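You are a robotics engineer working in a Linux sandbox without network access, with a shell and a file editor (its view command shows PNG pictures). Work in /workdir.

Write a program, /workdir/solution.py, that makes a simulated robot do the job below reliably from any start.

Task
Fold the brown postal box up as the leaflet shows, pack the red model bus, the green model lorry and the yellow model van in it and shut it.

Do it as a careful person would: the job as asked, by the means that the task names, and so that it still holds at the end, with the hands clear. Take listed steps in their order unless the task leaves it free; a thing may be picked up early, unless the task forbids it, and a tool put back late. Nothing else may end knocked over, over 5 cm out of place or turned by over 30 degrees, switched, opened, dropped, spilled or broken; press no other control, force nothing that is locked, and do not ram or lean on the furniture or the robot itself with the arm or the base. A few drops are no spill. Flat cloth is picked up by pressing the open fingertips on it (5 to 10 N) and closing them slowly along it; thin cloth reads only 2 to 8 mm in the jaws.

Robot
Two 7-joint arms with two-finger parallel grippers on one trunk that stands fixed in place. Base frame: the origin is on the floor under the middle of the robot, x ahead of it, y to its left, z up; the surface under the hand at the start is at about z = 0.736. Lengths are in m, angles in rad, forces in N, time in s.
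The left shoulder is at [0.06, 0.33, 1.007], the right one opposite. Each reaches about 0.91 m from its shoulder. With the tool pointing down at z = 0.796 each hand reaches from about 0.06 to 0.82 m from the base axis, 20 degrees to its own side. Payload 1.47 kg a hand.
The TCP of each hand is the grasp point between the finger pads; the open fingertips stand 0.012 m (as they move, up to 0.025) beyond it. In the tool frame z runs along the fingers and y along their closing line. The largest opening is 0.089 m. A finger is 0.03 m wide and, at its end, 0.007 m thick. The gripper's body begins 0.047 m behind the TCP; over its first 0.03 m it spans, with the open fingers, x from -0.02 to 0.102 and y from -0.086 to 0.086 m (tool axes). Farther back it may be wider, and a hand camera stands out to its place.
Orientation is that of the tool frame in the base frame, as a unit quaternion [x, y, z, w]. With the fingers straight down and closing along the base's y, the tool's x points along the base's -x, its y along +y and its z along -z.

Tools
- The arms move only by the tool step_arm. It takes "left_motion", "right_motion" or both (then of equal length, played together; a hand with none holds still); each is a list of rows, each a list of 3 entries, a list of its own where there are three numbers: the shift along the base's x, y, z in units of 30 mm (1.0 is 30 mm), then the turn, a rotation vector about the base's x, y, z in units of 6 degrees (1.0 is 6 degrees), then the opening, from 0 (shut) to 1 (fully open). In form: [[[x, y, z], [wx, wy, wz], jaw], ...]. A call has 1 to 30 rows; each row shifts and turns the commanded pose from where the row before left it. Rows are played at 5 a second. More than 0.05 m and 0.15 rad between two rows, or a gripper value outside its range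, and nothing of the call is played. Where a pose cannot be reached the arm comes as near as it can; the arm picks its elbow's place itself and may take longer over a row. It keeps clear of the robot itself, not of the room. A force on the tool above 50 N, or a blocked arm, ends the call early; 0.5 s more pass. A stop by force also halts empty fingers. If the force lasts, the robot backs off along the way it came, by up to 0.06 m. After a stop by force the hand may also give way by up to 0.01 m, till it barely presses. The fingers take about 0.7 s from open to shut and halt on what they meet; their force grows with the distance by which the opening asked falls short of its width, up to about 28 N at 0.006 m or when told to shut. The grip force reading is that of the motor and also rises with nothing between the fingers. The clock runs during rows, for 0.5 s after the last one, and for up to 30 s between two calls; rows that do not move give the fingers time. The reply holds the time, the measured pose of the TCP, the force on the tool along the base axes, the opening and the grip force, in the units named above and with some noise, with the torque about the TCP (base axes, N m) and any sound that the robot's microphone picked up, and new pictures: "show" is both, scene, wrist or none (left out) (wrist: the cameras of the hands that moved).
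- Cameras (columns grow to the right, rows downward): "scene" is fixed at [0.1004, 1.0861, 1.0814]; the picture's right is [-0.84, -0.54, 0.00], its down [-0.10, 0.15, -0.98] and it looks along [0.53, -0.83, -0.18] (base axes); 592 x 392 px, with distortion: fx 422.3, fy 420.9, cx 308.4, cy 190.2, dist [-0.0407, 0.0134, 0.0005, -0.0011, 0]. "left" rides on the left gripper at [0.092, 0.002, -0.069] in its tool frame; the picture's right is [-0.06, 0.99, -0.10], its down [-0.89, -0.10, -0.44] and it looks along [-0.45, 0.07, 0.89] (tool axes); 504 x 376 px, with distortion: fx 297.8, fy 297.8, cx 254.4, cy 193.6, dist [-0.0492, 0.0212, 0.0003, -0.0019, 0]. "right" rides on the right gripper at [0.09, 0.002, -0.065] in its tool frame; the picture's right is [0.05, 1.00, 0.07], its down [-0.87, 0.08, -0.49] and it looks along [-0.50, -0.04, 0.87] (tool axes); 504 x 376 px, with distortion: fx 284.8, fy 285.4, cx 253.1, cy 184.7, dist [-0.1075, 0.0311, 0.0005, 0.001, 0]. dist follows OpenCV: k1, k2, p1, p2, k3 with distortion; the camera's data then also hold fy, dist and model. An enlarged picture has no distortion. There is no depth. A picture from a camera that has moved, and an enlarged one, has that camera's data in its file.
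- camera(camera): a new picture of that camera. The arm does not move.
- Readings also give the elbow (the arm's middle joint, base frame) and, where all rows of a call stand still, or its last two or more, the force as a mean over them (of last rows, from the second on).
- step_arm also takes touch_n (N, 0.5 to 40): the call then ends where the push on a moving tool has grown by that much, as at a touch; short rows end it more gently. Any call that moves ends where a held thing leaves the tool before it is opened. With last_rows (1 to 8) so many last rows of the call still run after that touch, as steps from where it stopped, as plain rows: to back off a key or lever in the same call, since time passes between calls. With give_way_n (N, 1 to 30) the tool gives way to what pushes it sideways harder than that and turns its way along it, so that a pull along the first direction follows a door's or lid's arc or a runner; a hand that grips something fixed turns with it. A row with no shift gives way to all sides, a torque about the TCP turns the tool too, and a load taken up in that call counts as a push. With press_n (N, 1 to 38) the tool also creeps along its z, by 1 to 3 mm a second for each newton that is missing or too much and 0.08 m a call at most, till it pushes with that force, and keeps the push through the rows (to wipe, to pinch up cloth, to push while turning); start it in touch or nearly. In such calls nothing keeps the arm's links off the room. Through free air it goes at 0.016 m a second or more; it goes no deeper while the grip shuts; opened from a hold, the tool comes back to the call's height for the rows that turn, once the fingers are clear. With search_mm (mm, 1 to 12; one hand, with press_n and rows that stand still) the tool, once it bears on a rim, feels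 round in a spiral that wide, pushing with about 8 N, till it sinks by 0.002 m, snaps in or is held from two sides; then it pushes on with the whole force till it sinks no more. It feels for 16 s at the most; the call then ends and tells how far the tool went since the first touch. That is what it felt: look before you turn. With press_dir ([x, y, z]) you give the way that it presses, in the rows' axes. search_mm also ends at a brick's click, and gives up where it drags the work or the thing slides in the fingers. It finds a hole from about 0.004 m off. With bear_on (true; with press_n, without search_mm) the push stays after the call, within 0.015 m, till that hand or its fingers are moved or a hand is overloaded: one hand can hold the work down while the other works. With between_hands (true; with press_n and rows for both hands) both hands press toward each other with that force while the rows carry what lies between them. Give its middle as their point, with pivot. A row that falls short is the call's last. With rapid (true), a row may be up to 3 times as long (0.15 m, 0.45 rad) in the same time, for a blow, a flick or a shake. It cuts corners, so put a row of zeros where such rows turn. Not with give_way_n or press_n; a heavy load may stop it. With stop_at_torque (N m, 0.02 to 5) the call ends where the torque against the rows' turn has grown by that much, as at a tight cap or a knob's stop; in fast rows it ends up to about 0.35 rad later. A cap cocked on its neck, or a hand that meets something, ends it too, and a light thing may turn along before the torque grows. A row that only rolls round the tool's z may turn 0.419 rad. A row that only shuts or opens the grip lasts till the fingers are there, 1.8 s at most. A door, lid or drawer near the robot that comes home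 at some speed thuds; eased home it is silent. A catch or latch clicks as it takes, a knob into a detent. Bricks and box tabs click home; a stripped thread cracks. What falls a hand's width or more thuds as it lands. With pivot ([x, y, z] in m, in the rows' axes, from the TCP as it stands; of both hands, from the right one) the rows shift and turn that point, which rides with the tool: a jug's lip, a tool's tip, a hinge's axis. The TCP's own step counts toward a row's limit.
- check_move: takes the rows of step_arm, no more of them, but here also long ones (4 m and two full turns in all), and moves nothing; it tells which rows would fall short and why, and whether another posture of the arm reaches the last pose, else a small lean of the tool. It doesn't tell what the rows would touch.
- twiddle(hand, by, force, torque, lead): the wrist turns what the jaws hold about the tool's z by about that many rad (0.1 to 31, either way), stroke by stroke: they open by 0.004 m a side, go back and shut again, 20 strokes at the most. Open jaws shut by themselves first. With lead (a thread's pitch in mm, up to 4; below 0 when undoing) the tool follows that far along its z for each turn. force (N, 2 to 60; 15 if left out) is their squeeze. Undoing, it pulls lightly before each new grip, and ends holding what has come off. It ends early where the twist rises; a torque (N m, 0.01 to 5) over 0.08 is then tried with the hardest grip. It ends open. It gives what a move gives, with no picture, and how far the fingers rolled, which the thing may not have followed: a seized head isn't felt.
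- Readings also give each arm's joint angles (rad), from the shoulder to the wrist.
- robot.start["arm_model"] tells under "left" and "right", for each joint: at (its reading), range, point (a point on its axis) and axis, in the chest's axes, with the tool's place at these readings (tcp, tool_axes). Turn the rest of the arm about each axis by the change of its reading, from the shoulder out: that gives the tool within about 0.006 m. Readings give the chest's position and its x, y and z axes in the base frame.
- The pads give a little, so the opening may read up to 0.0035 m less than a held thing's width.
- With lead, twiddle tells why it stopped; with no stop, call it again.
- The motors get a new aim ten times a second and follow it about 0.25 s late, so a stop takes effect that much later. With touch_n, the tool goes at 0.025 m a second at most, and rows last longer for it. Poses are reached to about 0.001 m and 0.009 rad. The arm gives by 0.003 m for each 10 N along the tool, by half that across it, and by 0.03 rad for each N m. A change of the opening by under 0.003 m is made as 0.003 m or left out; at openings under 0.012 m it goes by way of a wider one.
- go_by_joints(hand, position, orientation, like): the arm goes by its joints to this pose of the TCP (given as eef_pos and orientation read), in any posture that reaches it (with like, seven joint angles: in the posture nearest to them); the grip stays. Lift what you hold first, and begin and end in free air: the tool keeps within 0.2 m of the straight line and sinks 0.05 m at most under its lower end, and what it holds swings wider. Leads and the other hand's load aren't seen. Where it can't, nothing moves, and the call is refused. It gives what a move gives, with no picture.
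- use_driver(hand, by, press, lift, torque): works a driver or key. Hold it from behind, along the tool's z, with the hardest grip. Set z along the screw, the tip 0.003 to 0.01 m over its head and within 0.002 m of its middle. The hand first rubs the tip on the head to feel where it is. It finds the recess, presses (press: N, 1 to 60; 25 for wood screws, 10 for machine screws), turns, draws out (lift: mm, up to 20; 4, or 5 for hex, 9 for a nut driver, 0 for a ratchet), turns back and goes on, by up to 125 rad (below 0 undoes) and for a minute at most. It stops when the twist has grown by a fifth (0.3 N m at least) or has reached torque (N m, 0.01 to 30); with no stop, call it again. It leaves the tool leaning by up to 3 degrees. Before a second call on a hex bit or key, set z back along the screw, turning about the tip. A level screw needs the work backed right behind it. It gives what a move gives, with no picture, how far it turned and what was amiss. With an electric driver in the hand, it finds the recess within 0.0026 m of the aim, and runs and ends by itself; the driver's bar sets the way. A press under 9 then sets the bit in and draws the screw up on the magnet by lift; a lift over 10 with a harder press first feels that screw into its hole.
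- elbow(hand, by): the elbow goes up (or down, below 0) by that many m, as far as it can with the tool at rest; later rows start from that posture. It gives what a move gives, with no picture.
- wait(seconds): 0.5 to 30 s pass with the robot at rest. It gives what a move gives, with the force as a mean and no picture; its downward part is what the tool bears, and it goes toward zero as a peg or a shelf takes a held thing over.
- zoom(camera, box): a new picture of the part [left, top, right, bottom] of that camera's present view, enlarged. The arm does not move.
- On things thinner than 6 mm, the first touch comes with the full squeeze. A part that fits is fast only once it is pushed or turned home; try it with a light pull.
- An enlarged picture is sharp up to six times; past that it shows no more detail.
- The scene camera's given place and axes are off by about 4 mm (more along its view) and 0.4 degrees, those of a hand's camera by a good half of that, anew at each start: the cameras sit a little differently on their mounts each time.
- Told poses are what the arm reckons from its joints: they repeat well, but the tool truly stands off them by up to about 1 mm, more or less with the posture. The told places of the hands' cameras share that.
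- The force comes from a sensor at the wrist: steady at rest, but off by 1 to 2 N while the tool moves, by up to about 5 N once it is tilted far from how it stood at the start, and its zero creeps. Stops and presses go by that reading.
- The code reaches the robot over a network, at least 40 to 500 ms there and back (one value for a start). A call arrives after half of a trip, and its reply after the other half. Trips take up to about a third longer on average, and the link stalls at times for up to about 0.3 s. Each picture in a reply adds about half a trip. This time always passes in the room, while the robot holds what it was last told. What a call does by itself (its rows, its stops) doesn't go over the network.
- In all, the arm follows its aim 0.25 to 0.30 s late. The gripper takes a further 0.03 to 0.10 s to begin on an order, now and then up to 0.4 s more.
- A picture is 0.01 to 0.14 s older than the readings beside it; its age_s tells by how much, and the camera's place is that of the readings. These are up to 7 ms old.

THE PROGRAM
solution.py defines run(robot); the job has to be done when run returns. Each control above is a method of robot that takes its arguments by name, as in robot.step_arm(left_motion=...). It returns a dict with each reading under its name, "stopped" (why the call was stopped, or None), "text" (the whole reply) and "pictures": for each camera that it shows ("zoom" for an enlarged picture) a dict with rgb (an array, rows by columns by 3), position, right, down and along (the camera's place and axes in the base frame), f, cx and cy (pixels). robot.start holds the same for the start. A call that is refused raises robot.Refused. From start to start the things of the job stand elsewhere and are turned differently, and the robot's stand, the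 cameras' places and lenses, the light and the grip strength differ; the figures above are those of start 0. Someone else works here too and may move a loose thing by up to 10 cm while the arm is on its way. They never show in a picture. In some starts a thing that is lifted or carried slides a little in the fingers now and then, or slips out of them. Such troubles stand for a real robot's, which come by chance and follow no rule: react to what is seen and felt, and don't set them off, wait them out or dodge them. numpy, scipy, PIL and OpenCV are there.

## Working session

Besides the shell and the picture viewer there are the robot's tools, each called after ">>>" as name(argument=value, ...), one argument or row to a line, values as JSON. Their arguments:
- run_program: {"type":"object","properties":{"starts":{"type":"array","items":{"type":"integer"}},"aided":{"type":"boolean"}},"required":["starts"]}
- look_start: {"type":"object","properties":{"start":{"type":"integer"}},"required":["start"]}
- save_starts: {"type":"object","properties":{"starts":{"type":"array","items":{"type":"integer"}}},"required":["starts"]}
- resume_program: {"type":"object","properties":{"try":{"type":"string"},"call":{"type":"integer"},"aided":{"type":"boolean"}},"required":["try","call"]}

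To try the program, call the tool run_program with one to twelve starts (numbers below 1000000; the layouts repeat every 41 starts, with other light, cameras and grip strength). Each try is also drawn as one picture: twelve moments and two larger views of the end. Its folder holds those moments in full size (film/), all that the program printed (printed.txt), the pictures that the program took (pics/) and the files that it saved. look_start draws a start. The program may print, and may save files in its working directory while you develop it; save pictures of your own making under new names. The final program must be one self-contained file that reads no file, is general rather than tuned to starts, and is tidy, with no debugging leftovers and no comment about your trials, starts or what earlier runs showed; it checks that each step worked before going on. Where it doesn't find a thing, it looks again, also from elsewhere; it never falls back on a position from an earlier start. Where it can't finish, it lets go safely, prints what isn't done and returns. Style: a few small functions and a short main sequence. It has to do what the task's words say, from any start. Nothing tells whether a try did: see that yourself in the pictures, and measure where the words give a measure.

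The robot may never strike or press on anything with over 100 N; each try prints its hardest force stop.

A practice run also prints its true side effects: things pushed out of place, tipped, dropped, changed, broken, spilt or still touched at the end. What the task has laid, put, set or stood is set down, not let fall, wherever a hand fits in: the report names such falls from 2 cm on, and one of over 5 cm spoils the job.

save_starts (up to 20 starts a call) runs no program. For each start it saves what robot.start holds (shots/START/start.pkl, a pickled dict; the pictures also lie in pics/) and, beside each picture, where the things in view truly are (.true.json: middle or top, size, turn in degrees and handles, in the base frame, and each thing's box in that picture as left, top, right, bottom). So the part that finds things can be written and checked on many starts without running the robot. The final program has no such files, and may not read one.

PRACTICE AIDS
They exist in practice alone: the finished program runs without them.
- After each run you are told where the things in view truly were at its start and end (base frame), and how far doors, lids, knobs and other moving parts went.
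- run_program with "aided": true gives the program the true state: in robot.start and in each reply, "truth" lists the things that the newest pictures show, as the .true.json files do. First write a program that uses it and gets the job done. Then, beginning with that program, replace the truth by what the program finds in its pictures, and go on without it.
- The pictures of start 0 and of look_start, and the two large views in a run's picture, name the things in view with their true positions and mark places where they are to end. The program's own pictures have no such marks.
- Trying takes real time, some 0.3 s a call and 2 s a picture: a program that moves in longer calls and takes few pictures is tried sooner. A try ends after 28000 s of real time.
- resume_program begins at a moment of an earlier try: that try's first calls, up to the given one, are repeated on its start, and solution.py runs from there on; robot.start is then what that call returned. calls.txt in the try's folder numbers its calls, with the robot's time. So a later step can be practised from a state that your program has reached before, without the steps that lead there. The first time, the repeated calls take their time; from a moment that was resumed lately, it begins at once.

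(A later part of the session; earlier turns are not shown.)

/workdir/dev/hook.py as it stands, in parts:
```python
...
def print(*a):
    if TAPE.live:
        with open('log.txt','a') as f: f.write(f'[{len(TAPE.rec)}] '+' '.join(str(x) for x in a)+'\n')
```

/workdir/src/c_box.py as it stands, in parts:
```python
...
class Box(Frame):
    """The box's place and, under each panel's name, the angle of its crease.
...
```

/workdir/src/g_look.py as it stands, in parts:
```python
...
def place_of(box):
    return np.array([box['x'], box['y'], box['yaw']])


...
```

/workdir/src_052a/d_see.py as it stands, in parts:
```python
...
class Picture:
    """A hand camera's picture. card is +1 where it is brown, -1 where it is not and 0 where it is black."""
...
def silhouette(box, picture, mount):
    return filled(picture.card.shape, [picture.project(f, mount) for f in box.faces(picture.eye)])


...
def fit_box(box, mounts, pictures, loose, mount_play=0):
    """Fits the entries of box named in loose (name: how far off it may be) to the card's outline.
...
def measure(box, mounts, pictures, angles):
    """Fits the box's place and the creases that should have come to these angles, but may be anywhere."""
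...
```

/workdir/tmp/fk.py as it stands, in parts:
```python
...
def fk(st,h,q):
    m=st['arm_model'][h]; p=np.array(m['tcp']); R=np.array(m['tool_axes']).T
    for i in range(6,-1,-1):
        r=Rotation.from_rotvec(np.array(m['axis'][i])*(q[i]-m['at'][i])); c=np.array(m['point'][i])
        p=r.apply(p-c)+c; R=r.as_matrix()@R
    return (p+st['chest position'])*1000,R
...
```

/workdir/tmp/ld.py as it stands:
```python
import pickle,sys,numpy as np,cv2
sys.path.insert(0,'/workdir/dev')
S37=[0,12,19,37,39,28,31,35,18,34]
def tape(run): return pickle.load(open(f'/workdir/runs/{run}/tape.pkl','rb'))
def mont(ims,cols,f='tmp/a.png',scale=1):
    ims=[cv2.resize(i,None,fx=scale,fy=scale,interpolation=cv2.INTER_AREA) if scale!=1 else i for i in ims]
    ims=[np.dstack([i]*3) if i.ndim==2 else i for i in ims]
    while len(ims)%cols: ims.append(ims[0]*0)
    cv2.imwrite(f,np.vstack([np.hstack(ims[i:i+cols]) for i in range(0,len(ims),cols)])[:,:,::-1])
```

```bash
cd /workdir && cat src/h_fold.py src/i_pack.py
```

```text
# ---------------------------------------------------------------- folding

class Crease:
    """Poses for a hand that closes across a panel's crease, at the given place along it."""

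    def __init__(self, box, panel, along):
        hinge = np.array(PANELS[panel][1], float)
        self.box, self.panel, self.out = box, panel, np.sign(hinge)
        self.point = np.where(hinge, hinge, along)
        self.hand, self.yaw = 'right' if hinge[1] < 0 else 'left', 180 * self.out[1] or 270

    def at(self, out, z, lean=6, gap=44):
        """The outer fingertip stands that far outside the crease, and the hand leans outward."""
        return self.box.pose([*(self.point + self.out * out), z], self.yaw, self.out * lean, gap, self.out)

    def holder(self):
        """The other hand's way to where it holds the card down. On the raised lid, that rocks the box back."""
        box, (x, y) = self.box, self.out
        raised = box['back wall'] and PANELS[self.panel][0] == 'lid'
        if x and not raised:
            return [box.pose([33, -20, 18], -215, (16.4, -11.5), 40) if x < 0 else box.pose([-30, -5, 18], -15, (-8, -10))]
        along, s, tilt = .95 * self.point[0] - 75 * x, -y or -1, raised * (box['back wall'] + box['floor'])
        return [box.pose([38 + (along - 38) * cos, 34 * s, 18 + (along - 38) * sin], 270 * s, (0, 16 * s), 60)
                for cos, sin in map(cos_sin, [*np.arange(tilt, 5, -5), 0])]


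def set_about(arms, crease, start):
    """Brings the working hand to its start while the other pins the card, braced against its push."""
    box, hand, way = crease.box, OTHER[crease.hand], crease.holder()
    above, touch = shifted(start, z=2 * (way[0] - way[-1])[2]), shifted(way[-1], z=-11)
    approach(arms, box, {crease.hand: above, hand: way[0]})
    pinned = shifted(touch, (SHOULDER[hand] - touch[:2]) / 90, -26 * give(hand, touch[:2]))
    arms.go(hand, *way[1:], touch, pinned, step=5)
    if len(way) > 1:
        arms.go(crease.hand, start)
    for _ in range(2):
        arms.press(hand, 28, .6 * (arms.force(hand)[:2] + turned(4 * crease.out, box['yaw'])))


def prise_up(arms, crease, length):
    """Presses a fingertip against the flat panel's edge and lifts it far enough that it stays ajar."""
    hand, depth = crease.hand, 9
    arms.aim_here(hand)
    arms.go(hand, *(crease.at(length + out, z) for out, z in ((7, 1), (2, 1), (2, -1), (2, -1), (-depth, -1))), step=4)
    for _ in range(2):
        missing = 12 - arms.force(hand) @ [*turned(crease.out, crease.box['yaw']), -.4]
        if missing > 1.5:
            depth += min(missing, 4)
            arms.go(hand, crease.at(length - depth, -1), step=3)
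    arms.go(hand, *(crease.at((length - depth) * c + s, 1 + (length - 4) * s - c) for c, s in map(cos_sin, range(5, 56, 5))), step=7)
    arms.go(hand, crease.at(length + 4, .7 * length, 12), crease.at(length + 4, 2, 12), step=10)


def overfold(arms, crease, length, angle):
    """Pushes a panel of that length round its crease to the angle, holds it there and lets it spring back."""
    def arc(turn):
        # An end panel hangs on panels that aren't held, so the hand leans inward to keep those down.
        middle = 16 if crease.out[1] else -10
        lean, below = np.interp(turn, [30, 60, 95, 150], [12, middle, middle, 28]), np.interp(turn, [100, 140], [19, 10])
        (c, s), (down_c, down_s) = cos_sin(turn), cos_sin(max(turn, 90 - lean))
        return crease.at(length * c - below * down_c + 1.5 * s, 2 + length * s - below * down_s - c, lean, np.interp(turn, [60, 130], [44, 24]))

    now = crease.box[crease.panel]
    set_about(arms, crease, crease.at(length * cos_sin(now)[0] + 9, 15))
    if now < 14:
        prise_up(arms, crease, length)
    require(arms.go(crease.hand, *map(arc, np.linspace(max(now - 10, 28), angle, 20)), step=7, touch_n=35), f'the {crease.panel} jams')
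    arms.wait(5)
    arms.go(crease.hand, arc(125), crease.at(0, length - 10, 15, 30), crease.at(30, length - 5, 6, 60), step=10)


def fold_side(arms, box, hand):
    overfold(arms, Crease(box, f'{hand} side', 0), 50.5, 158)


def fold_ears(arms, box, hand):
    """Sweeps each ear inward by its lower tip, so that its side stays upright, and pinches it against that side."""
    def finger(end, x, y, gap, lean=0, pad=-1):
        return box.pose([end * x, s * y, 8.5], s * 180, (0, s * lean), gap, (0, s * pad))

    s = SIDE[hand]
    sweep = ((134, 100, 0, 10), (132, 78, 0, 10), (121, 56, 0, 10), (103, 45, 62), (84, 44, 62), (70, 47, 62), (57, 54, 62))
    set_about(arms, Crease(box, f'{hand} side', 0), shifted(finger(-1, 120, 138, 0, 10), z=65))
    for end in (-1, 1):
        arms.hop(box['z'] + 75, {hand: finger(end, 120, 138, 0, 10)})
        arms.aim_here(hand)
        arms.go(hand, finger(end, 120, 138, 0, 10))
        arms.go(hand, *(finger(end, *pose) for pose in sweep), *[finger(end, 46, 88, 17, pad=1)] * 2, step=9)
        arms.go(hand, finger(end, 90, 112, 88, pad=1), step=12)


def fold_inner_wall(arms, box):
    overfold(arms, Crease(box, 'inner wall', -10), 47.5, 155)


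def carry_up(arms, crease, length, lean):
    """Grips the upright panel that stands that far from the crease, and takes it round a quarter turn."""
    def carried(turn):
        (c, s), (lean_c, lean_s) = cos_sin(turn), cos_sin(lean * turn / 90)
        return crease.at(length * c - 23 * lean_s, 1.5 + 23 * lean_c + (length - .5) * s, -lean * turn / 90, 0)

    set_about(arms, crease, crease.at(length + 30, 22, 6, 60))
    arms.go('left', carried(0), carried(0), step=8)
    require(arms.grips('left'), f'there is no grip to raise the {crease.panel} by')
    arms.go('left', *map(carried, np.linspace(5, 89, 16)), step=20)


def raise_front_wall(arms, box):
    crease = Crease(box, 'front wall', 10)
    carry_up(arms, crease, 57, 18)
    arms.go('left', crease.at(10, 80, -10, 50), crease.at(50, 70, 10, 80), step=12)


def lock_inner_wall(arms, box):
    """Rolls the inner wall down over the ears and pinches it home while the other hand presses from above."""
    crease, top = Crease(box, 'front wall', 38), box.pose([-66, -55, 58], -180, (0, -20))
    set_about(arms, crease, crease.at(53, 36, 20, 80))
    arms.clicks = 0
    roll = ((32, 38, 22, 80), (16, 47, 30, 80), (3.5, 51, 38, 80), (3, 51, 38, 48), (2.5, 48, 12, 44), (2.5, 37, 2, 42), (2.5, 27, 2, 36))
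    arms.go('left', *(crease.at(*pose) for pose in roll), step=7)
    arms.go('left', crease.at(2, 21, 2, 24), *[crease.at(1.5, 16, 0, 12)] * 2, step=4)
    for _ in range(3):
        arms.hop(box['z'] + 85, {'right': top})
        arms.go('right', top, step=6)
        arms.press('right', 12, rows=6)
        arms.go('left', *[crease.at(-3.5, 13, 0, 0)] * 2, step=4)
        arms.press('right', 35, rows=10)
        arms.go('left', *[crease.at(18, 16, 0, 50)] * 4, step=8)
        if arms.clicks >= 2:
            return
    raise Failed('the tabs do not click home')


def lift_flap(arms, box):
    overfold(arms, Crease(box, 'flap', 0), 42.3, 140)


def raise_back_wall(arms, box):
    crease = Crease(box, 'back wall', 0)
    carry_up(arms, crease, 184.2, 5)
    arms.wait(4)
    arms.go('left', crease.at(50, 205, 0, 60), crease.at(60, 240, 0, 60), step=12)


def fold_wing(arms, box, hand):
    overfold(arms, Crease(box, f'{hand} wing', 205), 42.5, 168)


def fold_flap(arms, box):
    overfold(arms, Crease(box, 'flap', 25), 42.3, 105)


def lower_tray(arms, box):
    """Rocks the box forward from its lid onto its floor."""
    def held(tilt):
        x, z = turned((HANDLE[0] - 71.5, 34), tilt)
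        return box.pose([71.5 + x, HANDLE[1], z], 180, (-tilt - 11, 0))

    take_by_side(arms, box, [held(tilt) for tilt in np.linspace(box['floor'], 0, 12)])


# ---------------------------------------------------------------- packing

def redness(rgb):
    red, green, blue = np.moveaxis(rgb, -1, 0)
    return (red - green - np.maximum(green - blue, 0)) / (3 * red + 60) - .08


def greenness(rgb):
    red, green, blue = np.moveaxis(rgb, -1, 0)
    return (green - np.maximum(1.22 * red + 2, 1.03 * blue + 1)) / (green / 2 + 10)


def yellowness(rgb):
    return (rgb[..., :2].min(-1) - rgb[..., 2]) / (rgb.max(-1) + 20) - .38


def paleness(rgb):
    """Above 0 where the colour is pale and even."""
    slope = np.max([ndimage.gaussian_gradient_magnitude(np.log(rgb[..., i] + 20), .7) for i in (0, 2)], 0)
    return np.where((rgb.min(-1) > .55 * rgb.max(-1)) & (rgb.max(-1) > 50), .12 - 3 * slope, -1)


# For each model: what marks out its colour, its length, and its Y in the box.
MODELS = {'bus': (redness, 73, 42), 'lorry': (greenness, 66, 0), 'van': (yellowness, 58, -42)}


def roofs(mark, length, slack=14):
    """Middle and direction of the marked patches that have a roof's shape, the likeliest first."""
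    patches = []
    for level in (-.06, -.03, 0, .03, .06, .09):
        mask = cv2.morphologyEx((mark > level).astype(np.uint8), cv2.MORPH_OPEN, np.ones((3, 3)))
        for contour in cv2.findContours(mask, cv2.RETR_LIST, cv2.CHAIN_APPROX_SIMPLE)[0]:
            middle, (a, b), yaw = cv2.minAreaRect(contour)
            fits = abs(max(a, b) - length) < slack and 14 < min(a, b) < 37
            if fits and np.percentile(mark[filled(mark.shape, [contour]) > 0], 90) > -.01:
                likeness = -cv2.contourArea(contour, True) / (a * b) - abs(min(a, b) - 22) / 60 - abs(max(a, b) - length) / 150
                patches.append((likeness, middle, yaw + 90 * (b > a)))
    return [(np.array(middle), yaw) for likeness, middle, yaw in sorted(patches, reverse=True) if likeness > .5]


def lorries(rgb, bodies):
    """Middle and direction of each pale body together with a green cab at its end."""
    square, found = np.stack(np.meshgrid(range(-10, 11), range(-10, 11)), -1), []
    for (middle, yaw), end in product(bodies, (1, -1)):
        tint = np.median(sample(rgb, middle + .6 * square), (0, 1))
        cab = greenness(sample(rgb, middle + turned((34 * end, 0), yaw) + square)) > 0
        # A tinted patch may be a stripe of the wooden board, so it needs a clearer cab.
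        if cab.mean() > np.interp(tint.min() / tint.max(), [.62, .75], [.5, .1]):
            found.append((middle + turned((11 * end, 0), yaw), yaw))
    return found


def see_model(picture, mount, name, z, slack=14):
    """The place of a model that stands at the height z, or None. Its length may look off by slack."""
    corner = picture.eye[:2] - 230
    grid = corner + np.stack(np.meshgrid(range(460), range(460)), -1)
    no_finger = picture.rgb.max(2) >= 45
    no_finger[:int(.45 * len(no_finger))] = True
    rgb, clear = (picture.from_above(image, z + 22, grid, mount) for image in (picture.rgb, no_finger))
    # A patch that the picture's rim or a black finger cuts off merges with what is unseen.
    hidden = ndimage.binary_opening(clear < .5, iterations=8, border_value=1) | (rgb.max(2) == 0)
    unseen = ~ndimage.binary_erosion(ndimage.binary_fill_holes(~hidden), iterations=4)
    colour, length, _ = MODELS[name]
    found = lorries(rgb, roofs(np.where(unseen, 1, paleness(rgb)), 43)) if name == 'lorry' else []
    for middle, yaw in found or roofs(np.where(unseen, 1, colour(rgb)), length, slack):
        return Frame(zip('xy', corner + middle), z=z, yaw=yaw)


def find_models(arms, box, names, spots, earlier):
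    """Looks down from one spot after another until all these models are seen. Returns those that were."""
    places, glimpses = {}, {}
    for x, y in spots:
        # Far to the right there is only known to be room where a model has been seen.
        x, y = np.clip(x, 340, 620), max(y, min([-150] + [place['y'] for place in [*earlier, *places.values()]]))
        view = np.array([x, y, box['z'] + 200, -180, max((300 - x) / 5, -20), 0, FULL_GAP])
        arms.hop(box.clear_height(), {'left': parked('left'), 'right': view})
        picture, = arms.pictures(['right'])
        for name, (seen, slack) in product(names, ((places, 14), (glimpses, 55))):
            if place := see_model(picture, arms.mounts['right'], name, box['z'] + 9, slack):
                seen.setdefault(name, place)
        if len(places) == len(names):
            break
    require(places or glimpses, f'the {" and the ".join(names)} cannot be found')
    return glimpses | places


def elbow_room(places, name):
    """How far the fingers are from the other models' middle lines when they take this one."""
    fingers = places[name].point(list(product((-16, 0, 16), (-26, 26), [0])))
    lines = [places[other].point([(x, 0, 0) for x in range(-25, 26, 5)]) for other in places if other != name]
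    return min([np.linalg.norm(fingers[:, None] - line, axis=2).min() for line in lines], default=0)


def over_model(box, place):
    """The pose above a model, that way round in which the hand's camera has most room."""
    def room(yaw):
        camera = place.point([0, 0, 0])[:2] + turned((-95, 0), yaw)
        return min(np.linalg.norm(camera - box.point([170, 0, 0])[:2]) - 150, camera[1] + 400, camera[0] - 230)

    yaw = max(place['yaw'] % -180 + np.array([0, -180]), key=lambda yaw: room(yaw) - 1000 * (yaw < -310))
    return place.pose([0, 0, 100], yaw - place['yaw'], gap=36)


def lay_flat(arms, box, place):
    """Strokes the fingertips over a model, which tips it if it has come to stand on end."""
    above = with_gap(over_model(box, place), 14)
    stroke = turned((55, 0), (place['yaw'] + 90) % 180 - 90)
    arms.hop(box.clear_height(), {'right': shifted(above, -stroke)})
    arms.go('right', shifted(above, -stroke, -52), shifted(above, stroke, -52), step=5, touch_n=4)


def lies_in(box, place):
    return (abs(turned((place_of(place) - place_of(box))[:2], -box['yaw'])) < (65, 82)).all()


def look_closely(arms, box, name, place):
    """Measures a model again from just above, and more steeply if glare hides its colour."""
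    above = over_model(box, place)
    arms.hop(box.clear_height(), {'right': above})
    for view in (above, shifted(above, turned((25, 0), above[3]), 60)):
        arms.go('right', view)
        arms.mind_elbow('right')
        if near := see_model(arms.pictures(['right'])[0], arms.mounts['right'], name, place['z']):
            return near
    return place


def pick(arms, box, name, place):
    near = look_closely(arms, box, name, place)
    if np.linalg.norm((place_of(near) - place_of(place))[:2]) > 20:
        near = look_closely(arms, box, name, near)
    above = near.pose([0, 0, 32], 180 * round((arms.aim['right'][3] - near['yaw']) / 180), gap=36)
    arms.go('right', shifted(above, z=30), above, step=20)
    for gap in (36, 30):  # The fingers are thicker above their tips, and may need to close in to pass a neighbour.
        arms.go('right', with_gap(arms.aim['right'], gap), with_gap(shifted(above, z=-44), gap), step=3, touch_n=4)
        grip = shifted(arms.aim['right'], z=4)
        arms.go('right', grip)
        if not box['z'] + 20 < grip[2] < box['z'] + 31:
            break
    require(grip[2] < box['z'] + 27, f'something is in the way beside the {name}')
    arms.go('right', *[with_gap(grip, 14)] * 2, shifted(with_gap(grip, 14), z=60), step=10)


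def set_down(arms, box, name):
    """Carries the model in over the side wall and lowers it until the floor takes it."""
    def berth(z, y=MODELS[name][2]):
        return box.pose([2, y, z], -180, gap=14)

    for way in ([berth(74, -170)], [berth(74), berth(40)]):
        require(arms.grips('right'), f'the {name} is not in the grip')
        arms.go('right', *way, step=20)
    arms.go('right', berth(1), step=3, touch_n=3)
    held, down = arms.grips('right'), with_gap(arms.aim['right'], 37)
    arms.go('right', down, down, shifted(down, z=60), step=10)
    require(held, f'the {name} has slipped out')


def pack(arms, box, table):
    """Packs the models: first one that has slipped into the box, else the least tried with most room around it."""
    def urgency(name):
        return lies_in(box, places[name]), min(elbow_room(places, name), 40) - 30 * tries[name]

    left, tries, earlier = list(MODELS), dict.fromkeys(MODELS, 0), []
    spots = [(table.edge[0] + depth, y) for depth, y in ((150, -150), (250, -300), (70, -300), (270, -70), (70, -70))]
    spots.append((box['x'] - 15, box['y']))
    for _ in range(14):
        places = find_models(arms, box, left, spots, earlier)
        earlier += places.values()
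        name = max(places, key=urgency)
        if tries[name]:
            attempt(lay_flat, arms, box, places[name])
        tries[name] += 1
        packed = attempt(pick, arms, box, name, places[name]) and attempt(set_down, arms, box, name)
        if packed or lies_in(box, places[name]) and tries[name] > 3:
            left.remove(name)
        else:
            spots.append(spots.pop(0))
        look(arms, box, {'back wall': 35})
        if not left:
            return
    raise Failed(f'the {" and the ".join(left)} cannot be packed')
```

```bash
cd /workdir && cat src/j_shut.py src/z_main.py; cat dev/hook.py dev/slip.py; cat sm lg2
```

```text
# ---------------------------------------------------------------- shutting

def on_lid(box, angle, reach, lean=0, gap=84):
    """The outer fingertip lies on the lid, that far from its crease, with the back wall upright."""
    c, s = cos_sin(angle)
    return Crease(box, 'back wall', 0).at(1.5 * c - reach * s, 52.6 + reach * c + 1.5 * s, lean, gap)


def on_flap(box, angle, flap, depth):
    """As on_lid, while the other fingertip holds the flap at its angle, that far down its face."""
    c, s = cos_sin(flap)
    along, down = 49 + depth * c + 1.5 * s, 1.5 + depth * s - 1.5 * c
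    return on_lid(box, angle, 84, 90 - angle - np.degrees(np.arctan2(down, along)), np.hypot(along, down))


def swing_lid_over(arms, box):
    """Pushes the lid up and forward from behind while the other hand holds the front wall down."""
    def behind(turn, out=1.5):
        c, s = cos_sin(turn)
        return Crease(box, 'back wall', 0).at(184.2 * c + out, 184.2 * s - np.interp(turn, [55, 90], [11, 24]), 0, 84)

    def holder(x, y, z):
        return box.pose([x, y, z], -180, (-5, -27))

    now = box['back wall'] + .72 * box['lid']
    approach(arms, box, {'left': behind(now, 22), 'right': holder(-68, -62, 72)})
    arms.go('right', holder(-68, -62, 56), step=5)
    arms.press('right', 15)
    arms.go('left', *map(behind, np.linspace(now, 90, 12)), *(on_lid(box, angle, 108) for angle in (8, 16, 24, 30)), step=18)
    arms.pressing.clear()
    arms.go('right', holder(-68, -68, 64), holder(-68, -110, 70), step=8)
    arms.aim_here('right')
    arms.go('right', holder(-60, -170, 95))
    arms.untwist('right', box.pose([-55, -185, 100], -180, (0, -15)), tucked=True)
    arms.go('left', on_lid(box, 40, 106), on_lid(box, 48, 102), step=8)


def shut(arms, box):
    """Brings the lid over, tucks the flap in and presses the lid down while the other hand backs the box."""
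    def backer(x, y, z, lean=20):
        return box.pose([x, y, z], -180, (lean, -lean))

    swing_lid_over(arms, box)
    box.update(zip('xy', box.point([-5, 0, 0])))  # Once it is let go, the push on the lid slides the box.
    arms.go('left', on_lid(box, 55, 90, 12), on_lid(box, 58, 84, 24, 80), step=8)
    arms.go('right', backer(115, -140, 80, 10), backer(114, 0, 48))
    arms.go('right', backer(86.5, 0, 38), step=8)
    tuck = ((58, 45, 28), (58, 65, 28), (58, 85, 28), (60, 108, 28), (68, 108, 28), (76, 107, 27), (80, 100, 20))
    home = [on_lid(box, 84, 84, 0, 60), on_lid(box, 87, 85, 10, 60), on_lid(box, 92, 90, 10, 60)]
    if arms.go('left', *(on_flap(box, *pose) for pose in tuck), *home, step=5, touch_n=20):
        arms.wait(5)
    arms.go('left', shifted(with_gap(arms.aim['left'], 70), z=35), step=5)
    arms.go('right', backer(114, 0, 48), backer(135, -140, 80, 10), step=15)


# ---------------------------------------------------------------- the job

ANY = -180


def work(arms, box, step, creases, *args):
    """Does a step until its creases are seen far enough round. creases gives their (usual, least) angles."""
    for tries_left in (3, 2, 1, 0):
        if all(box[panel] > least for panel, (_, least) in creases.items()):
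            return
        require(tries_left, f'the {next(iter(creases))} does not stay folded')
        attempt(step, arms, box, *args)
        look(arms, box, {panel: usual for panel, (usual, _) in creases.items()})


def fold_box(arms, box, table):
    place_blank(arms, box, table)
    for hand in SIDE:
        work(arms, box, fold_side, {f'{hand} side': (85, 78), f'{hand} front ear': (-20, ANY), f'{hand} back ear': (-20, ANY)}, hand)
    for hand in SIDE:
        work(arms, box, fold_ears, {f'{hand} front ear': (85, 70), f'{hand} back ear': (85, 65)}, hand)
    place_tray(arms, box, table, FRONT)
    work(arms, box, fold_inner_wall, {'inner wall': (85, 60), 'front wall': (0, ANY)})
    work(arms, box, raise_front_wall, {'front wall': (41, 25), 'inner wall': (65, ANY)})
    work(arms, box, lock_inner_wall, {'front wall': (90, 78), 'wall top': (87, ANY), 'inner wall': (93, ANY)})
    box.update({panel: 90 for panel in PANELS if re.search('side|front|top|inner', panel)})
    place_tray(arms, box, table, BACK)
    work(arms, box, lift_flap, {'flap': (75, 55)})
    work(arms, box, raise_back_wall, {'back wall': (35, 22), 'flap': (30, ANY)})
    place_tray(arms, box, table, WINGS)
    for hand in SIDE:
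        work(arms, box, fold_wing, {f'{hand} wing': (95, 86), 'floor': (-35, ANY)}, hand)
    work(arms, box, fold_flap, {'flap': (55, 45), 'floor': (-35, ANY)})
    work(arms, box, lower_tray, {'floor': (0, -10), 'back wall': (35, ANY)})
    box['floor'] = 0


def run(robot):
    arms, to_do = Arms(robot), 'folding, packing and shutting the box'
    try:
        box, table = survey(arms)
        fold_box(arms, box, table)
        to_do = 'packing and shutting the box'
        place_tray(arms, box, table, SHUT)
        pack(arms, box, table)
        to_do = 'shutting the box'
        work(arms, box, shut, {'lid': (93, 85), 'back wall': (88, 80), 'flap': (87, ANY)})
    except (Failed, robot.Refused) as trouble:
        print(f'Not done: {to_do}, because {trouble}.')
        arms.withdraw()

# ===== development hook: logs truth, optionally repairs vision by it
PB = 'brown postal box'
SH={'floor':'FLR','left side':'LS','right side':'RS','left front ear':'LFE','right front ear':'RFE','left back ear':'LBE','right back ear':'RBE','front wall':'FW','wall top':'WT','inner wall':'IW','back wall':'BW','lid':'LID','flap':'FL','left wing':'LW','right wing':'RW'}
TN={'flap':'lid flap','left wing':'left lid wing','right wing':'right lid wing'}
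def things_of(rec):
    T = {}
    for r in rec[-2:] if rec[-1][0] == 'camera' else rec[-1:]:
        T.update({t['name']: t for t in r[2].get('truth', [])})
    return T
def truebox(T):
    M={'':(0,0),' back wall':(71.5,0),' front wall':(-71.5,0),' left side':(0,86.5),' right side':(0,-86.5)}
    out = {k: T[PB+' '+TN.get(k,k)]['now'] for k in SH if PB+' '+TN.get(k,k) in T}
    a=np.array([M[k] for k in M if PB+k in T]); b=np.array([T[PB+k].get('pivot',T[PB+k]['centre'])[:2] for k in M if PB+k in T])*1000
    tipped = PB in T and PB+' back wall' in T and T[PB]['centre'][2] > T[PB+' back wall']['centre'][2] + .015
    if tipped: a = a * [np.cos(np.radians(out['back wall'])), 1] + [71.5 * (1 - np.cos(np.radians(out['back wall']))), 0]
    out['floor'] = -out['back wall'] if tipped else 0
    if len(a) > 1:
        A=a-a.mean(0);B=b-b.mean(0); th=np.degrees(np.arctan2((A[:,0]*B[:,1]-A[:,1]*B[:,0]).sum(),(A*B).sum()))
        c=b.mean(0)-turned(a.mean(0),th); out.update(x=c[0],y=c[1],yaw=th)
    if PB in T: out['z']=T[PB]['centre'][2]*1000-1.5
    return out
def versus(box, tag, keys=()):
    t = truebox(things_of(TAPE.rec)); o = tag
    if 'x' in t:
        e = [*turned([box['x']-t['x'], box['y']-t['y']], -t['yaw']), (box['yaw']-t['yaw']+180)%360-180]
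        o += f" at {t['x']:.0f},{t['y']:.0f},{t['yaw']:.0f} e {e[0]:.1f},{e[1]:.1f},{e[2]:.1f}"
    else: e = [0, 0, 0]; o += f" seen {box['x']:.0f},{box['y']:.0f},{box['yaw']:.0f}"
    o += ''.join(f" {SH[k]} {box[k]:.0f}/{t.get(k, np.nan):.0f}" for k in SH if abs(box[k]-t.get(k,box[k])) > 7 or (k in keys and 'ear' not in k))
    if REPAIR and max(map(abs, e)) > 3: box.update({k: t[k] for k in ('x','y','yaw')}); o += ' REPAIRED'
    print(o); return t
Q = []
_ci = Crease.__init__
def _ci2(self, box, panel, *a): _ci(self, box, panel, *a); self.panel = panel
Crease.__init__ = _ci2
def wrap(name, after=None, before=None):
    f = globals()[name]
    def g(*a, **k):
        if before: before(*a, **k)
        r = f(*a, **k)
        if after: after(r, *a, **k)
        return r
    globals()[name] = g
def mark(kind):
    def m(arms, box, *p, **k): Q.clear(); TAPE.marks.append([kind, dict(box), p, dict(arms.mounts), len(TAPE.rec)])
    return m
wrap('fit_box', lambda r, *a, **k: Q.append(r))
wrap('approach', lambda r, arms, box, *a: Q[-1] < .6 and versus(box, f'  glance {Q[-1]:.2f}'), lambda arms, box, g: mark('glance')(arms, box))
_look = look
def look(arms, box, *p, **k):
    mark('look')(arms, box, *p); r = None
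    try: r = _look(arms, box, *p, **k)
    except Failed as e:
        print('LOOK FAILED', e)
        if not REPAIR: raise
        box.update({k: v for k, v in truebox(things_of(TAPE.rec)).items() if k != 'z'})
    versus(box, f'look {max(Q+[0]):.2f}x{len(Q)}', p[0] if p else ()); return r
def _sv(r, arms):
    t = truebox({t['name']: t for c in TAPE.rec for t in c[2].get('truth', [])})
    print(f"survey {Q[-1]:.2f} dz {r[0]['z']-t.get('z',np.nan):.1f} edge {r[1].edge[0]} at", place_of(r[0]).round()); TAPE.table = (r[1].edge, r[1].room)
wrap('survey', _sv)
wrap('best_place', lambda r, table, stage, now: print('goal', r.round(), 'strain', strain(table, stage, now).round(), strain(table, stage, r).round()))
wrap('slide_blank', None, lambda arms, box, to, turn: print('  slide', (to - box.point([59,0,0])[:2]).round(), round(turn)))
wrap('prise_up', lambda r, *a: (lambda v: v < 16 and print('  ajar', v))(truebox(things_of(TAPE.rec)).get(a[1].panel, 99)))

wrap('set_down', lambda r, arms, box, n: print('  set', n, [(box_local(box, t), t['tilt']) for k, t in things_of(TAPE.rec).items() if k.endswith(n)]))
def box_local(box, t): c = np.array(t['centre']) * 1000 - box.point([0, 0, 0]); return np.round([*turned(c[:2], -box['yaw']), c[2], (t['yaw'] - box['yaw'] + 90) % 180 - 90]).tolist()
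import pickle, traceback, builtins
class Tape:
    def __init__(s, robot, resume=None):
        s.robot = robot; s.Refused = robot.Refused; s.rec = []; s.old = []; s.start = robot.start; s.marks = []; s.table = None
        if resume:
            s.start, rec = pickle.load(open(f'/workdir/runs/{resume[0]}/tape.pkl', 'rb')); s.old = rec[:resume[1]]
    @property
    def live(s): return len(s.rec) >= len(s.old)
    def __getattr__(s, name):
        def call(**kw):
            if len(s.rec) < len(s.old):
                n, k, r = s.old[len(s.rec)]
                assert n == name, (len(s.rec), n, name)
                for m in ('left_motion', 'right_motion'):
                    if m in k or m in kw:
                        a = np.array([[*x[0], *x[1], x[2]] for x in k[m]]); c = np.array([[*x[0], *x[1], x[2]] for x in kw[m]])
                        assert a.shape == c.shape and abs(a - c).max() < .02, ('tape differs at call', len(s.rec) + 1)
            else:
                r = getattr(s.robot, name)(**kw)
            r['where'] = '>'.join(f.name for f in traceback.extract_stack() if f.name in WHERE)
            s.rec.append((name, kw, r))
            for l in r['text'].split('\n'):
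                if name != 'camera' and not l.startswith(('clock','left_','right_','chest','left joints','right joints')) and 'changed by as' not in l and 'left the tool' not in l and 'stops so far' not in l: print('   !', r['where'], l[:260])
            return r
        return call
WHERE = {k for k, v in list(globals().items()) if callable(v)} - {'run', 'g', 'call'}
_run = run
def run(robot):
    global TAPE
    TAPE = t = Tape(robot, RESUME)
    try:
        _run(t)
    except Failed as e:
        t.old = []; print('FAILED', e, t.rec[-1][2]['where'])
    except Exception:
        t.old = []; print(traceback.format_exc()[-1200:])
    print('end', [c[2]['clock'] for c in t.rec if 'clock' in c[2]][-1], {SH.get(k, k): round(v) for k, v in truebox(things_of(t.rec)).items()})
    pickle.dump((t.start, t.rec), open('tape.pkl', 'wb')); pickle.dump((t.marks, t.table), open('marks.pkl', 'wb'))
def print(*a):
    if TAPE.live:
        with open('log.txt','a') as f: f.write(f'[{len(TAPE.rec)}] '+' '.join(str(x) for x in a)+'\n')


# ===== development only: lets a carried model fall, to exercise the recovery
_set_down, BUDGET = set_down, [2]
def set_down(arms, box, name):
    rng = np.random.default_rng(int(arms.last['clock'] * 10))
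    if BUDGET[0] and rng.random() < .75 and arms.grips('right'):
        BUDGET[0] -= 1
        way = arms.in_steps({'right': [box.pose([2, -170, 74], -180, gap=14), box.pose([2, MODELS[name][2], 74], -180, gap=14)]}, 20)[:, 0]
        way = way[:rng.integers(1, len(way) + 1)]
        arms.go('right', *way, step=20)
        here = arms.aim['right']; tilt = here + [0, 0, 6, 0, *turned((rng.uniform(0, 30), 0), here[3] + rng.choice([0, 180, 60, -60])), 0]
        tilt[5] = abs(tilt[5])
        arms.go('right', tilt, with_gap(tilt, 45), with_gap(tilt, 45), with_gap(tilt, 45), shifted(here, z=20))
        arms.pictures(['right'])
        print('  DROP', name, [(box_local(box, t), t['tilt']) for k, t in things_of(TAPE.rec).items() if k.endswith(name)])
    _set_down(arms, box, name)
#!/usr/bin/env python3
import sys,glob,re,time
for d in sorted(glob.glob(f'/workdir/runs/{sys.argv[1]}_start*'),key=lambda d:int(d.split('start')[1])):
    L=open(d+'/log.txt').read().split('\n'); o=[]; info=[]
    for l in L:
        m=re.search(r'look ([\d.]+)x(\d+) at \S+ e (\S+)',l)
        if m:
            e=max(abs(float(v)) for v in m[3].split(','))
            if float(m[1])<.78 or e>2.5: o.append(l)
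            info+=[f'{k}{v}' for k,v in re.findall(r' (LS|RS|IW|LW|RW|FL|LID) -?\d+/(-?\d+)',l) if f'{k}{v}' not in info]
        elif 'ajar' in l: info.append('aj'+l.split()[-1][:2])
        elif 'slide' in l and '!' not in l: info.append('s')
        elif 'goal' in l:
            if float(l.split()[-1])>5: o.append(l)
        elif ' set ' in l:
            m=re.search(r'\[\(\[(.*?)\], (\S+?)\)',l); info.append(l.split()[2][0]+(':'+','.join(str(int(float(v))) for v in m[1].split(','))+('T'+m[2])*(m[2]!='0') if m else '?'))
        elif '] survey' in l:
            if float(l.split()[2])<.95 or abs(float(l.split()[4]))>1: o.append(l)
        elif 'glance' in l:
            if float(l.split()[2])<.4: o.append(l)
        elif l.endswith('lock_inner_wall heard: click, click'): pass
        elif ' end ' in l: info.append(l.split('{')[0])
        elif l: o.append(l)
    print('==',d.split('start')[1],' '.join(info))
    for l in o[:int(sys.argv[2]) if len(sys.argv)>2 else 8]: print('  ',re.sub(r'\(the readings.*?stop\)|; the commanded pose.*|fold_box>|work>|attempt>|, approached as far as the arm can','',l)[:190])
print(time.ctime())
#!/bin/bash
# lg2 run [skip-regex]
for d in runs/$1_start*; do echo == $d; grep -v "${2:-^$}" $d/log.txt | cut -c1-${W:-190}; done; date
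```

```bash
cd /workdir && ./sm 053 14; cat tmp/t23.py tmp/fk.py tmp/pics.py; cat runs/053_start60/log.txt | cut -c1-170
```

```text
== 41 s LS85 RS86 aj15 IW84 IW68 LS89 IW94 FL36 LW97 v:0,-41,13,0 l:2,0,13,-1 LID53 FL-22 [562] end 1312.2 
   [321] look 0.74x10 at 464,155,-6 e 0.5,-0.1,0.1
   [336] A step was broken off: the lorry is not in the grip.
   [371]   DROP bus [([6.0, -73.0, 15.0, -0.0], 92)]
   [371] A step was broken off: the bus is not in the grip.
   [402]   DROP bus [([16.0, -82.0, 15.0, -36.0], 92)]
   [402] A step was broken off: the bus is not in the grip.
   [427] A step was broken off: something is in the way beside the bus.
   [448] A step was broken off: something is in the way beside the bus.
   [471] A step was broken off: the lorry is not in the grip.
   [492] A step was broken off: the lorry is not in the grip.
   [561] LOOK FAILED the box is not found
   [561] Not done: shutting the box, because the box is not found.
== 44 s s s s s LS86 RS86 aj9. IW80 IW66 IW94 FL38 b:0,42,13,0 l:1,2,13,0 [484] end 1059.8 
   [366] goal [348 172  21] strain 161.0 7.0
   [376] look 0.76x2 at 348,171,21 e 2.6,0.6,0.0
   [410]   DROP van [([23.0, -117.0, 31.0, -84.0], 90)]
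   [410] A step was broken off: the van is not in the grip.
   [436]   DROP lorry [([7.0, -212.0, 20.0, -8.0], 0)]
   [436] A step was broken off: the lorry is not in the grip.
   [483] Not done: packing and shutting the box, because the van cannot be found.
== 59 s s s s LS85 RS88 aj10 IW83 IW66 LS89 IW92 aj13 FL39 LW97 RW98 l:2,0,14,1 v:-1,-42,14,0 b:1,41,13,0 LID93 FL88 [487] end 1152.5 
   [301] look 0.96x2 at 369,123,0 e -14.7,-0.1,0.1 FLR -32/0 RW 94/98
   [366]   DROP bus [([-42.0, -203.0, 16.0, -76.0], 12)]
   [366] A step was broken off: the bus is not in the grip.
   [385]   DROP lorry [([12.0, -187.0, 20.0, -34.0], 0)]
   [385] A step was broken off: the lorry is not in the grip.
   [398] A step was broken off: something is in the way beside the van.
== 60 s s s s LS85 RS88 aj11 IW85 IW67 LS89 IW93 FL38 LW97 b:1,42,14,0 l:-1,2,13,0 v:1,-42,15,-1T92 LID93 [495] end 1063.7 
   [18] goal [400 236 -21] strain 325.0 19.0
   [210] A step was broken off: the box has been moved.
   [282] look 0.89x2 at 356,172,-0 e -14.5,-0.0,-0.0 FLR -32/0 LW 93/97
   [301] look 0.94x2 at 356,172,-0 e -14.1,0.8,-0.0 FLR -33/0 RW 98/nan
   [316] look 0.93x2 at 356,172,0 e -14.2,0.6,-0.2 FLR -33/0 FL 43/nan
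   [331] look 0.88x2 at 356,172,0 e -14.5,0.3,-0.3 FLR -32/0 FL 47/nan
   [351] look 0.73x2 at 442,180,-3 e -0.2,-0.1,-0.5
   [383]   DROP van [([-21.0, -204.0, 21.0, 86.0], 92)]
   [383] A step was broken off: the van is not in the grip.
   [410]   DROP lorry [([5.0, -22.0, 13.0, 1.0], 0)]
   [410] A step was broken off: the lorry is not in the grip.
== 125 s s LS87 RS88 aj11 IW83 IW70 IW93 FL38 RW100 b:-2,43,14,0 v:-6,-42,14,0 l:-4,-1,13,0T180 LID92 [451] end 1020.3 
   [19] goal [392  92 -12] strain 69.0 20.0
   [31] look 0.70x2 at 451,75,-18 e -0.3,1.1,-1.3
   [233] goal [340 116 -21] strain 45.0 17.0
   [357]   DROP van [([28.0, -220.0, 21.0, 36.0], 0)]
   [357] A step was broken off: the van is not in the grip.
   [375]   DROP lorry [([1.0, -144.0, 10.0, -89.0], 180)]
   [375] A step was broken off: the lorry is not in the grip.
== 154 s s s s s LS86 RS87 aj10 IW84 IW66 IW92 FL40 LW98 RW98 RW103 [342] end 798.4 
   [301] look 0.82x2 at 398,147,0 e -12.9,-1.2,-0.2 FLR -31/0 RW -15/98
   [321] look 0.81x2 at 400,147,-0 e -12.8,-0.3,-0.3 FLR -31/0 RW 5/103
   [341] look 0.77x2 at 400,147,-0 e -12.8,-0.1,-0.2 FLR -31/0 RW -20/103
   [341] Not done: folding, packing and shutting the box, because the right wing does not stay folded.
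Mon Jan  4 19:35:07 2027
exec(open('/workdir/tmp/fk.py').read())
for r in (125,154,41,59):
    st,rec=tape(f'052_start{r}'); marks,_=pickle.load(open(f'/workdir/runs/052_start{r}/marks.pkl','rb'))
    m=[m for m in marks if m[0]=='look'][-1]; P=[Picture(k['camera'],x['pictures'][k['camera']]) for n,k,x in rec[m[4]:] if n=='camera'][:2]
    for ang in ({'left wing':95,'floor':-35},{'left wing':95,'floor':0,'back wall':35}):
        b=Box(m[1]); q=measure(b,m[3],P,ang); print(r,round(q,2),(place_of(b)-place_of(m[1])).round(1),{k:round(b[k]) for k in ang},round(b['back wall']))
import sys,glob,pickle,warnings; sys.path[:0]=['/workdir','/workdir/tmp']; warnings.simplefilter('ignore')
from ld import *
exec(''.join(open(f).read() for f in sorted(glob.glob('/workdir/src/*.py'))))
def fk(st,h,q):
    m=st['arm_model'][h]; p=np.array(m['tcp']); R=np.array(m['tool_axes']).T
    for i in range(6,-1,-1):
        r=Rotation.from_rotvec(np.array(m['axis'][i])*(q[i]-m['at'][i])); c=np.array(m['point'][i])
        p=r.apply(p-c)+c; R=r.as_matrix()@R
    return (p+st['chest position'])*1000,R
def ik(st,h,pose,like):
    P=pose[:3]-finger_reach(pose); A=tool_axes(pose)
    def f(q):
        p,R=fk(st,h,q); return np.r_[p-P,300*Rotation.from_matrix(R@A.T).as_rotvec(),2*(q-like)]
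    return least_squares(f,like).x
def plain(hand,pose):
    x, y = pose[:2] - SHOULDER[hand]; swing = -SIDE[hand] * np.arctan2(y, x)
    return np.array([swing, -.1, 0, 2, 0, 1.3, swing + np.radians(SIDE[hand] * pose[3] - 180)])
exec(open('/workdir/tmp/fk.py').read())
ims=[]
for a in sys.argv[1:]:
    run,c=a.split(':'); st,rec=tape(run.replace('_','_start'))
    for c in map(int,c.split(',')):
        im=np.array(next(iter(rec[c-1][2]['pictures'].values()))['rgb']); cv2.putText(im,f'{run} {c}',(5,20),0,.6,(255,0,255),2); cv2.line(im,(0,259),(20,259),(255,0,255)); ims.append(im)
mont(ims,3)
[18] survey 1.00 dz 0.1 edge 204 at [401. 237.  97.]
[18] goal [400 236 -21] strain 325.0 19.0
[18]   slide [22.  0.] -48
[29] look 1.00x4 at 398,245,64 e -1.2,-0.4,0.3
[29]   slide [-7. -1.] -48
[38] look 1.00x4 at 373,273,23 e -0.5,-0.4,-0.1
[38]   slide [-11.   1.] -44
[48] look 1.00x4 at 360,312,-15 e -0.4,-0.6,-0.1
[48]   slide [ 39. -82.] -6
[57] look 1.00x4 at 402,237,-21 e -0.6,-0.6,-0.1
[76] look 1.00x2 at 404,237,-21 e -0.3,-0.1,-0.1 LS 81/85
[95] look 0.98x2 at 404,237,-21 e -0.1,-0.1,0.1 RS 86/88
[115] look 0.97x2 at 405,238,-21 e -0.3,-0.1,-0.1
[135] look 0.96x2 at 405,238,-21 e -0.3,-0.2,0.1
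[135] goal [520 132  -9] strain 164.0 -3.0
[147] look 0.93x2 at 520,132,-9 e -1.0,0.1,-0.0
[158]   ajar 11.3
[167] look 0.93x2 at 522,132,-10 e 0.1,0.2,0.1 FW 2/0 IW 83/85
[183] look 0.93x2 at 522,132,-10 e -0.3,1.1,-0.2 FW 38/41 IW 70/67
[201]    ! fold_box>work>attempt>lock_inner_wall heard: click, click
[207] look 0.87x2 at 524,135,-9 e -0.0,0.2,0.1 LS 81/89 LFE 80/90 FW 90/89 WT 15/86 IW 86/93
[207] goal [340 172   0] strain 189.0 -6.0
[210] A step was broken off: the box has been moved.
[213] look 0.92x2 at 524,135,-9 e -0.9,1.7,-0.1
[223] look 0.91x2 at 341,172,-0 e -0.1,0.0,-0.1
[244] look 0.86x2 at 341,172,0 e -0.6,-0.0,0.0 FL 76/nan
[262] look 0.90x2 at 341,172,0 e -0.4,0.2,-0.0 BW 33/33 FL 34/38
[262] goal [340 172   6] strain -2.0 -4.0
[266]   glance 0.60 at 341,172,0 e -0.4,0.2,-0.0
[282] look 0.89x2 at 356,172,-0 e -14.5,-0.0,-0.0 FLR -32/0 LW 93/97
[301] look 0.94x2 at 356,172,-0 e -14.1,0.8,-0.0 FLR -33/0 RW 98/nan
[316] look 0.93x2 at 356,172,0 e -14.2,0.6,-0.2 FLR -33/0 FL 43/nan
[331] look 0.88x2 at 356,172,0 e -14.5,0.3,-0.3 FLR -32/0 FL 47/nan
[341] look 0.91x2 at 341,172,0 e 0.6,0.1,-0.1 FLR -2/0 BW 35/33
[341] goal [444 180  -3] strain 81.0 -1.0
[351] look 0.73x2 at 442,180,-3 e -0.2,-0.1,-0.5
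[367]   set bus [([1.0, 42.0, 14.0, -0.0], 0)]
[370] look 0.91x2 at 442,181,-3 e -0.1,-0.2,0.2 BW 33/33
[383]   DROP van [([-21.0, -204.0, 21.0, 86.0], 92)]
[383] A step was broken off: the van is not in the grip.
[386] look 0.88x2 at 442,181,-3 e 0.3,-0.2,0.2 BW 33/33
[410]   DROP lorry [([5.0, -22.0, 13.0, 1.0], 0)]
[410] A step was broken off: the lorry is not in the grip.
[414] look 0.88x2 at 442,181,-3 e 0.0,-0.1,0.1 BW 33/33
[441]   set lorry [([-1.0, 2.0, 13.0, 0.0], 0)]
[445] look 0.87x2 at 442,182,-3 e -0.0,0.1,0.0 BW 33/33
[470]   set van [([1.0, -42.0, 15.0, -1.0], 92)]
[473] look 0.87x2 at 442,182,-3 e 0.8,-0.5,0.1 BW 33/33
[495] look 0.85x2 at 435,181,-3 e -0.9,-0.2,-0.1 RBE 79/91 BW 88/90 LID 95/93 FL 85/nan
[495] end 1063.7 {'LS': 90, 'RS': 90, 'LFE': 90, 'LBE': 90, 'RBE': 91, 'WT': 85, 'IW': 94, 'BW': 90, 'LID': 93, 'LW': 97, 'RW': 100, 'FLR': 0, 'x': 435, 'y': 181, 'yaw': 
```

```bash
cd /workdir && cat tmp/ld.py; cat > tmp/t24.py <<'E'
exec(open('/workdir/tmp/fk.py').read())
# overlay of looks: args run:call ...
ims=[]
for a in sys.argv[1:]:
    run,c=a.split(':'); d=run.replace('_','_start'); st,rec=tape(d); marks,_=pickle.load(open(f'/workdir/runs/{d}/marks.pkl','rb'))
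    m=[m for m in marks if m[4]<int(c)][-1]; P=[Picture(k['camera'],x['pictures'][k['camera']]) for n,k,x in rec[m[4]:] if n=='camera'][:2]
    b=Box(m[1])
    if m[0]=='look':
        ang=m[2][0] if m[2] else {}
        q=measure(b,m[3],P,ang); print(a,round(q,2),(place_of(b)-place_of(m[1])).round(1),{k:round(b[k]) for k in ang})
    else:
        q=fit_box(b,m[3],P,dict(x=2,y=2,yaw=.7)); print(a,'glance',round(q,2),(place_of(b)-place_of(m[1])).round(1))
    for p in P:
        im=np.array(p.data['rgb']).copy()
        cs=cv2.findContours(silhouette(b,p,m[3][p.hand]),cv2.RETR_LIST,cv2.CHAIN_APPROX_NONE)[0]; cv2.drawContours(im,cs,-1,(0,255,255),1); ims.append(im)
mont(ims,2)
E
python3 tmp/t24.py 053_154:301 053_44:291 053_60:210
```

```text
import pickle,sys,numpy as np,cv2
sys.path.insert(0,'/workdir/dev')
S37=[0,12,19,37,39,28,31,35,18,34]
def tape(run): return pickle.load(open(f'/workdir/runs/{run}/tape.pkl','rb'))
def mont(ims,cols,f='tmp/a.png',scale=1):
    ims=[cv2.resize(i,None,fx=scale,fy=scale,interpolation=cv2.INTER_AREA) if scale!=1 else i for i in ims]
    ims=[np.dstack([i]*3) if i.ndim==2 else i for i in ims]
    while len(ims)%cols: ims.append(ims[0]*0)
    cv2.imwrite(f,np.vstack([np.hstack(ims[i:i+cols]) for i in range(0,len(ims),cols)])[:,:,::-1])
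053_154:301 0.82 [ 0.3 -0.5  0.1] {'right wing': -15, 'floor': -31}
053_44:291 0.88 [ 2.2 -0.  -0. ] {'left wing': 83, 'floor': -33}
053_60:210 glance 0.3 [ 0.2 -0.7  0.2]
```

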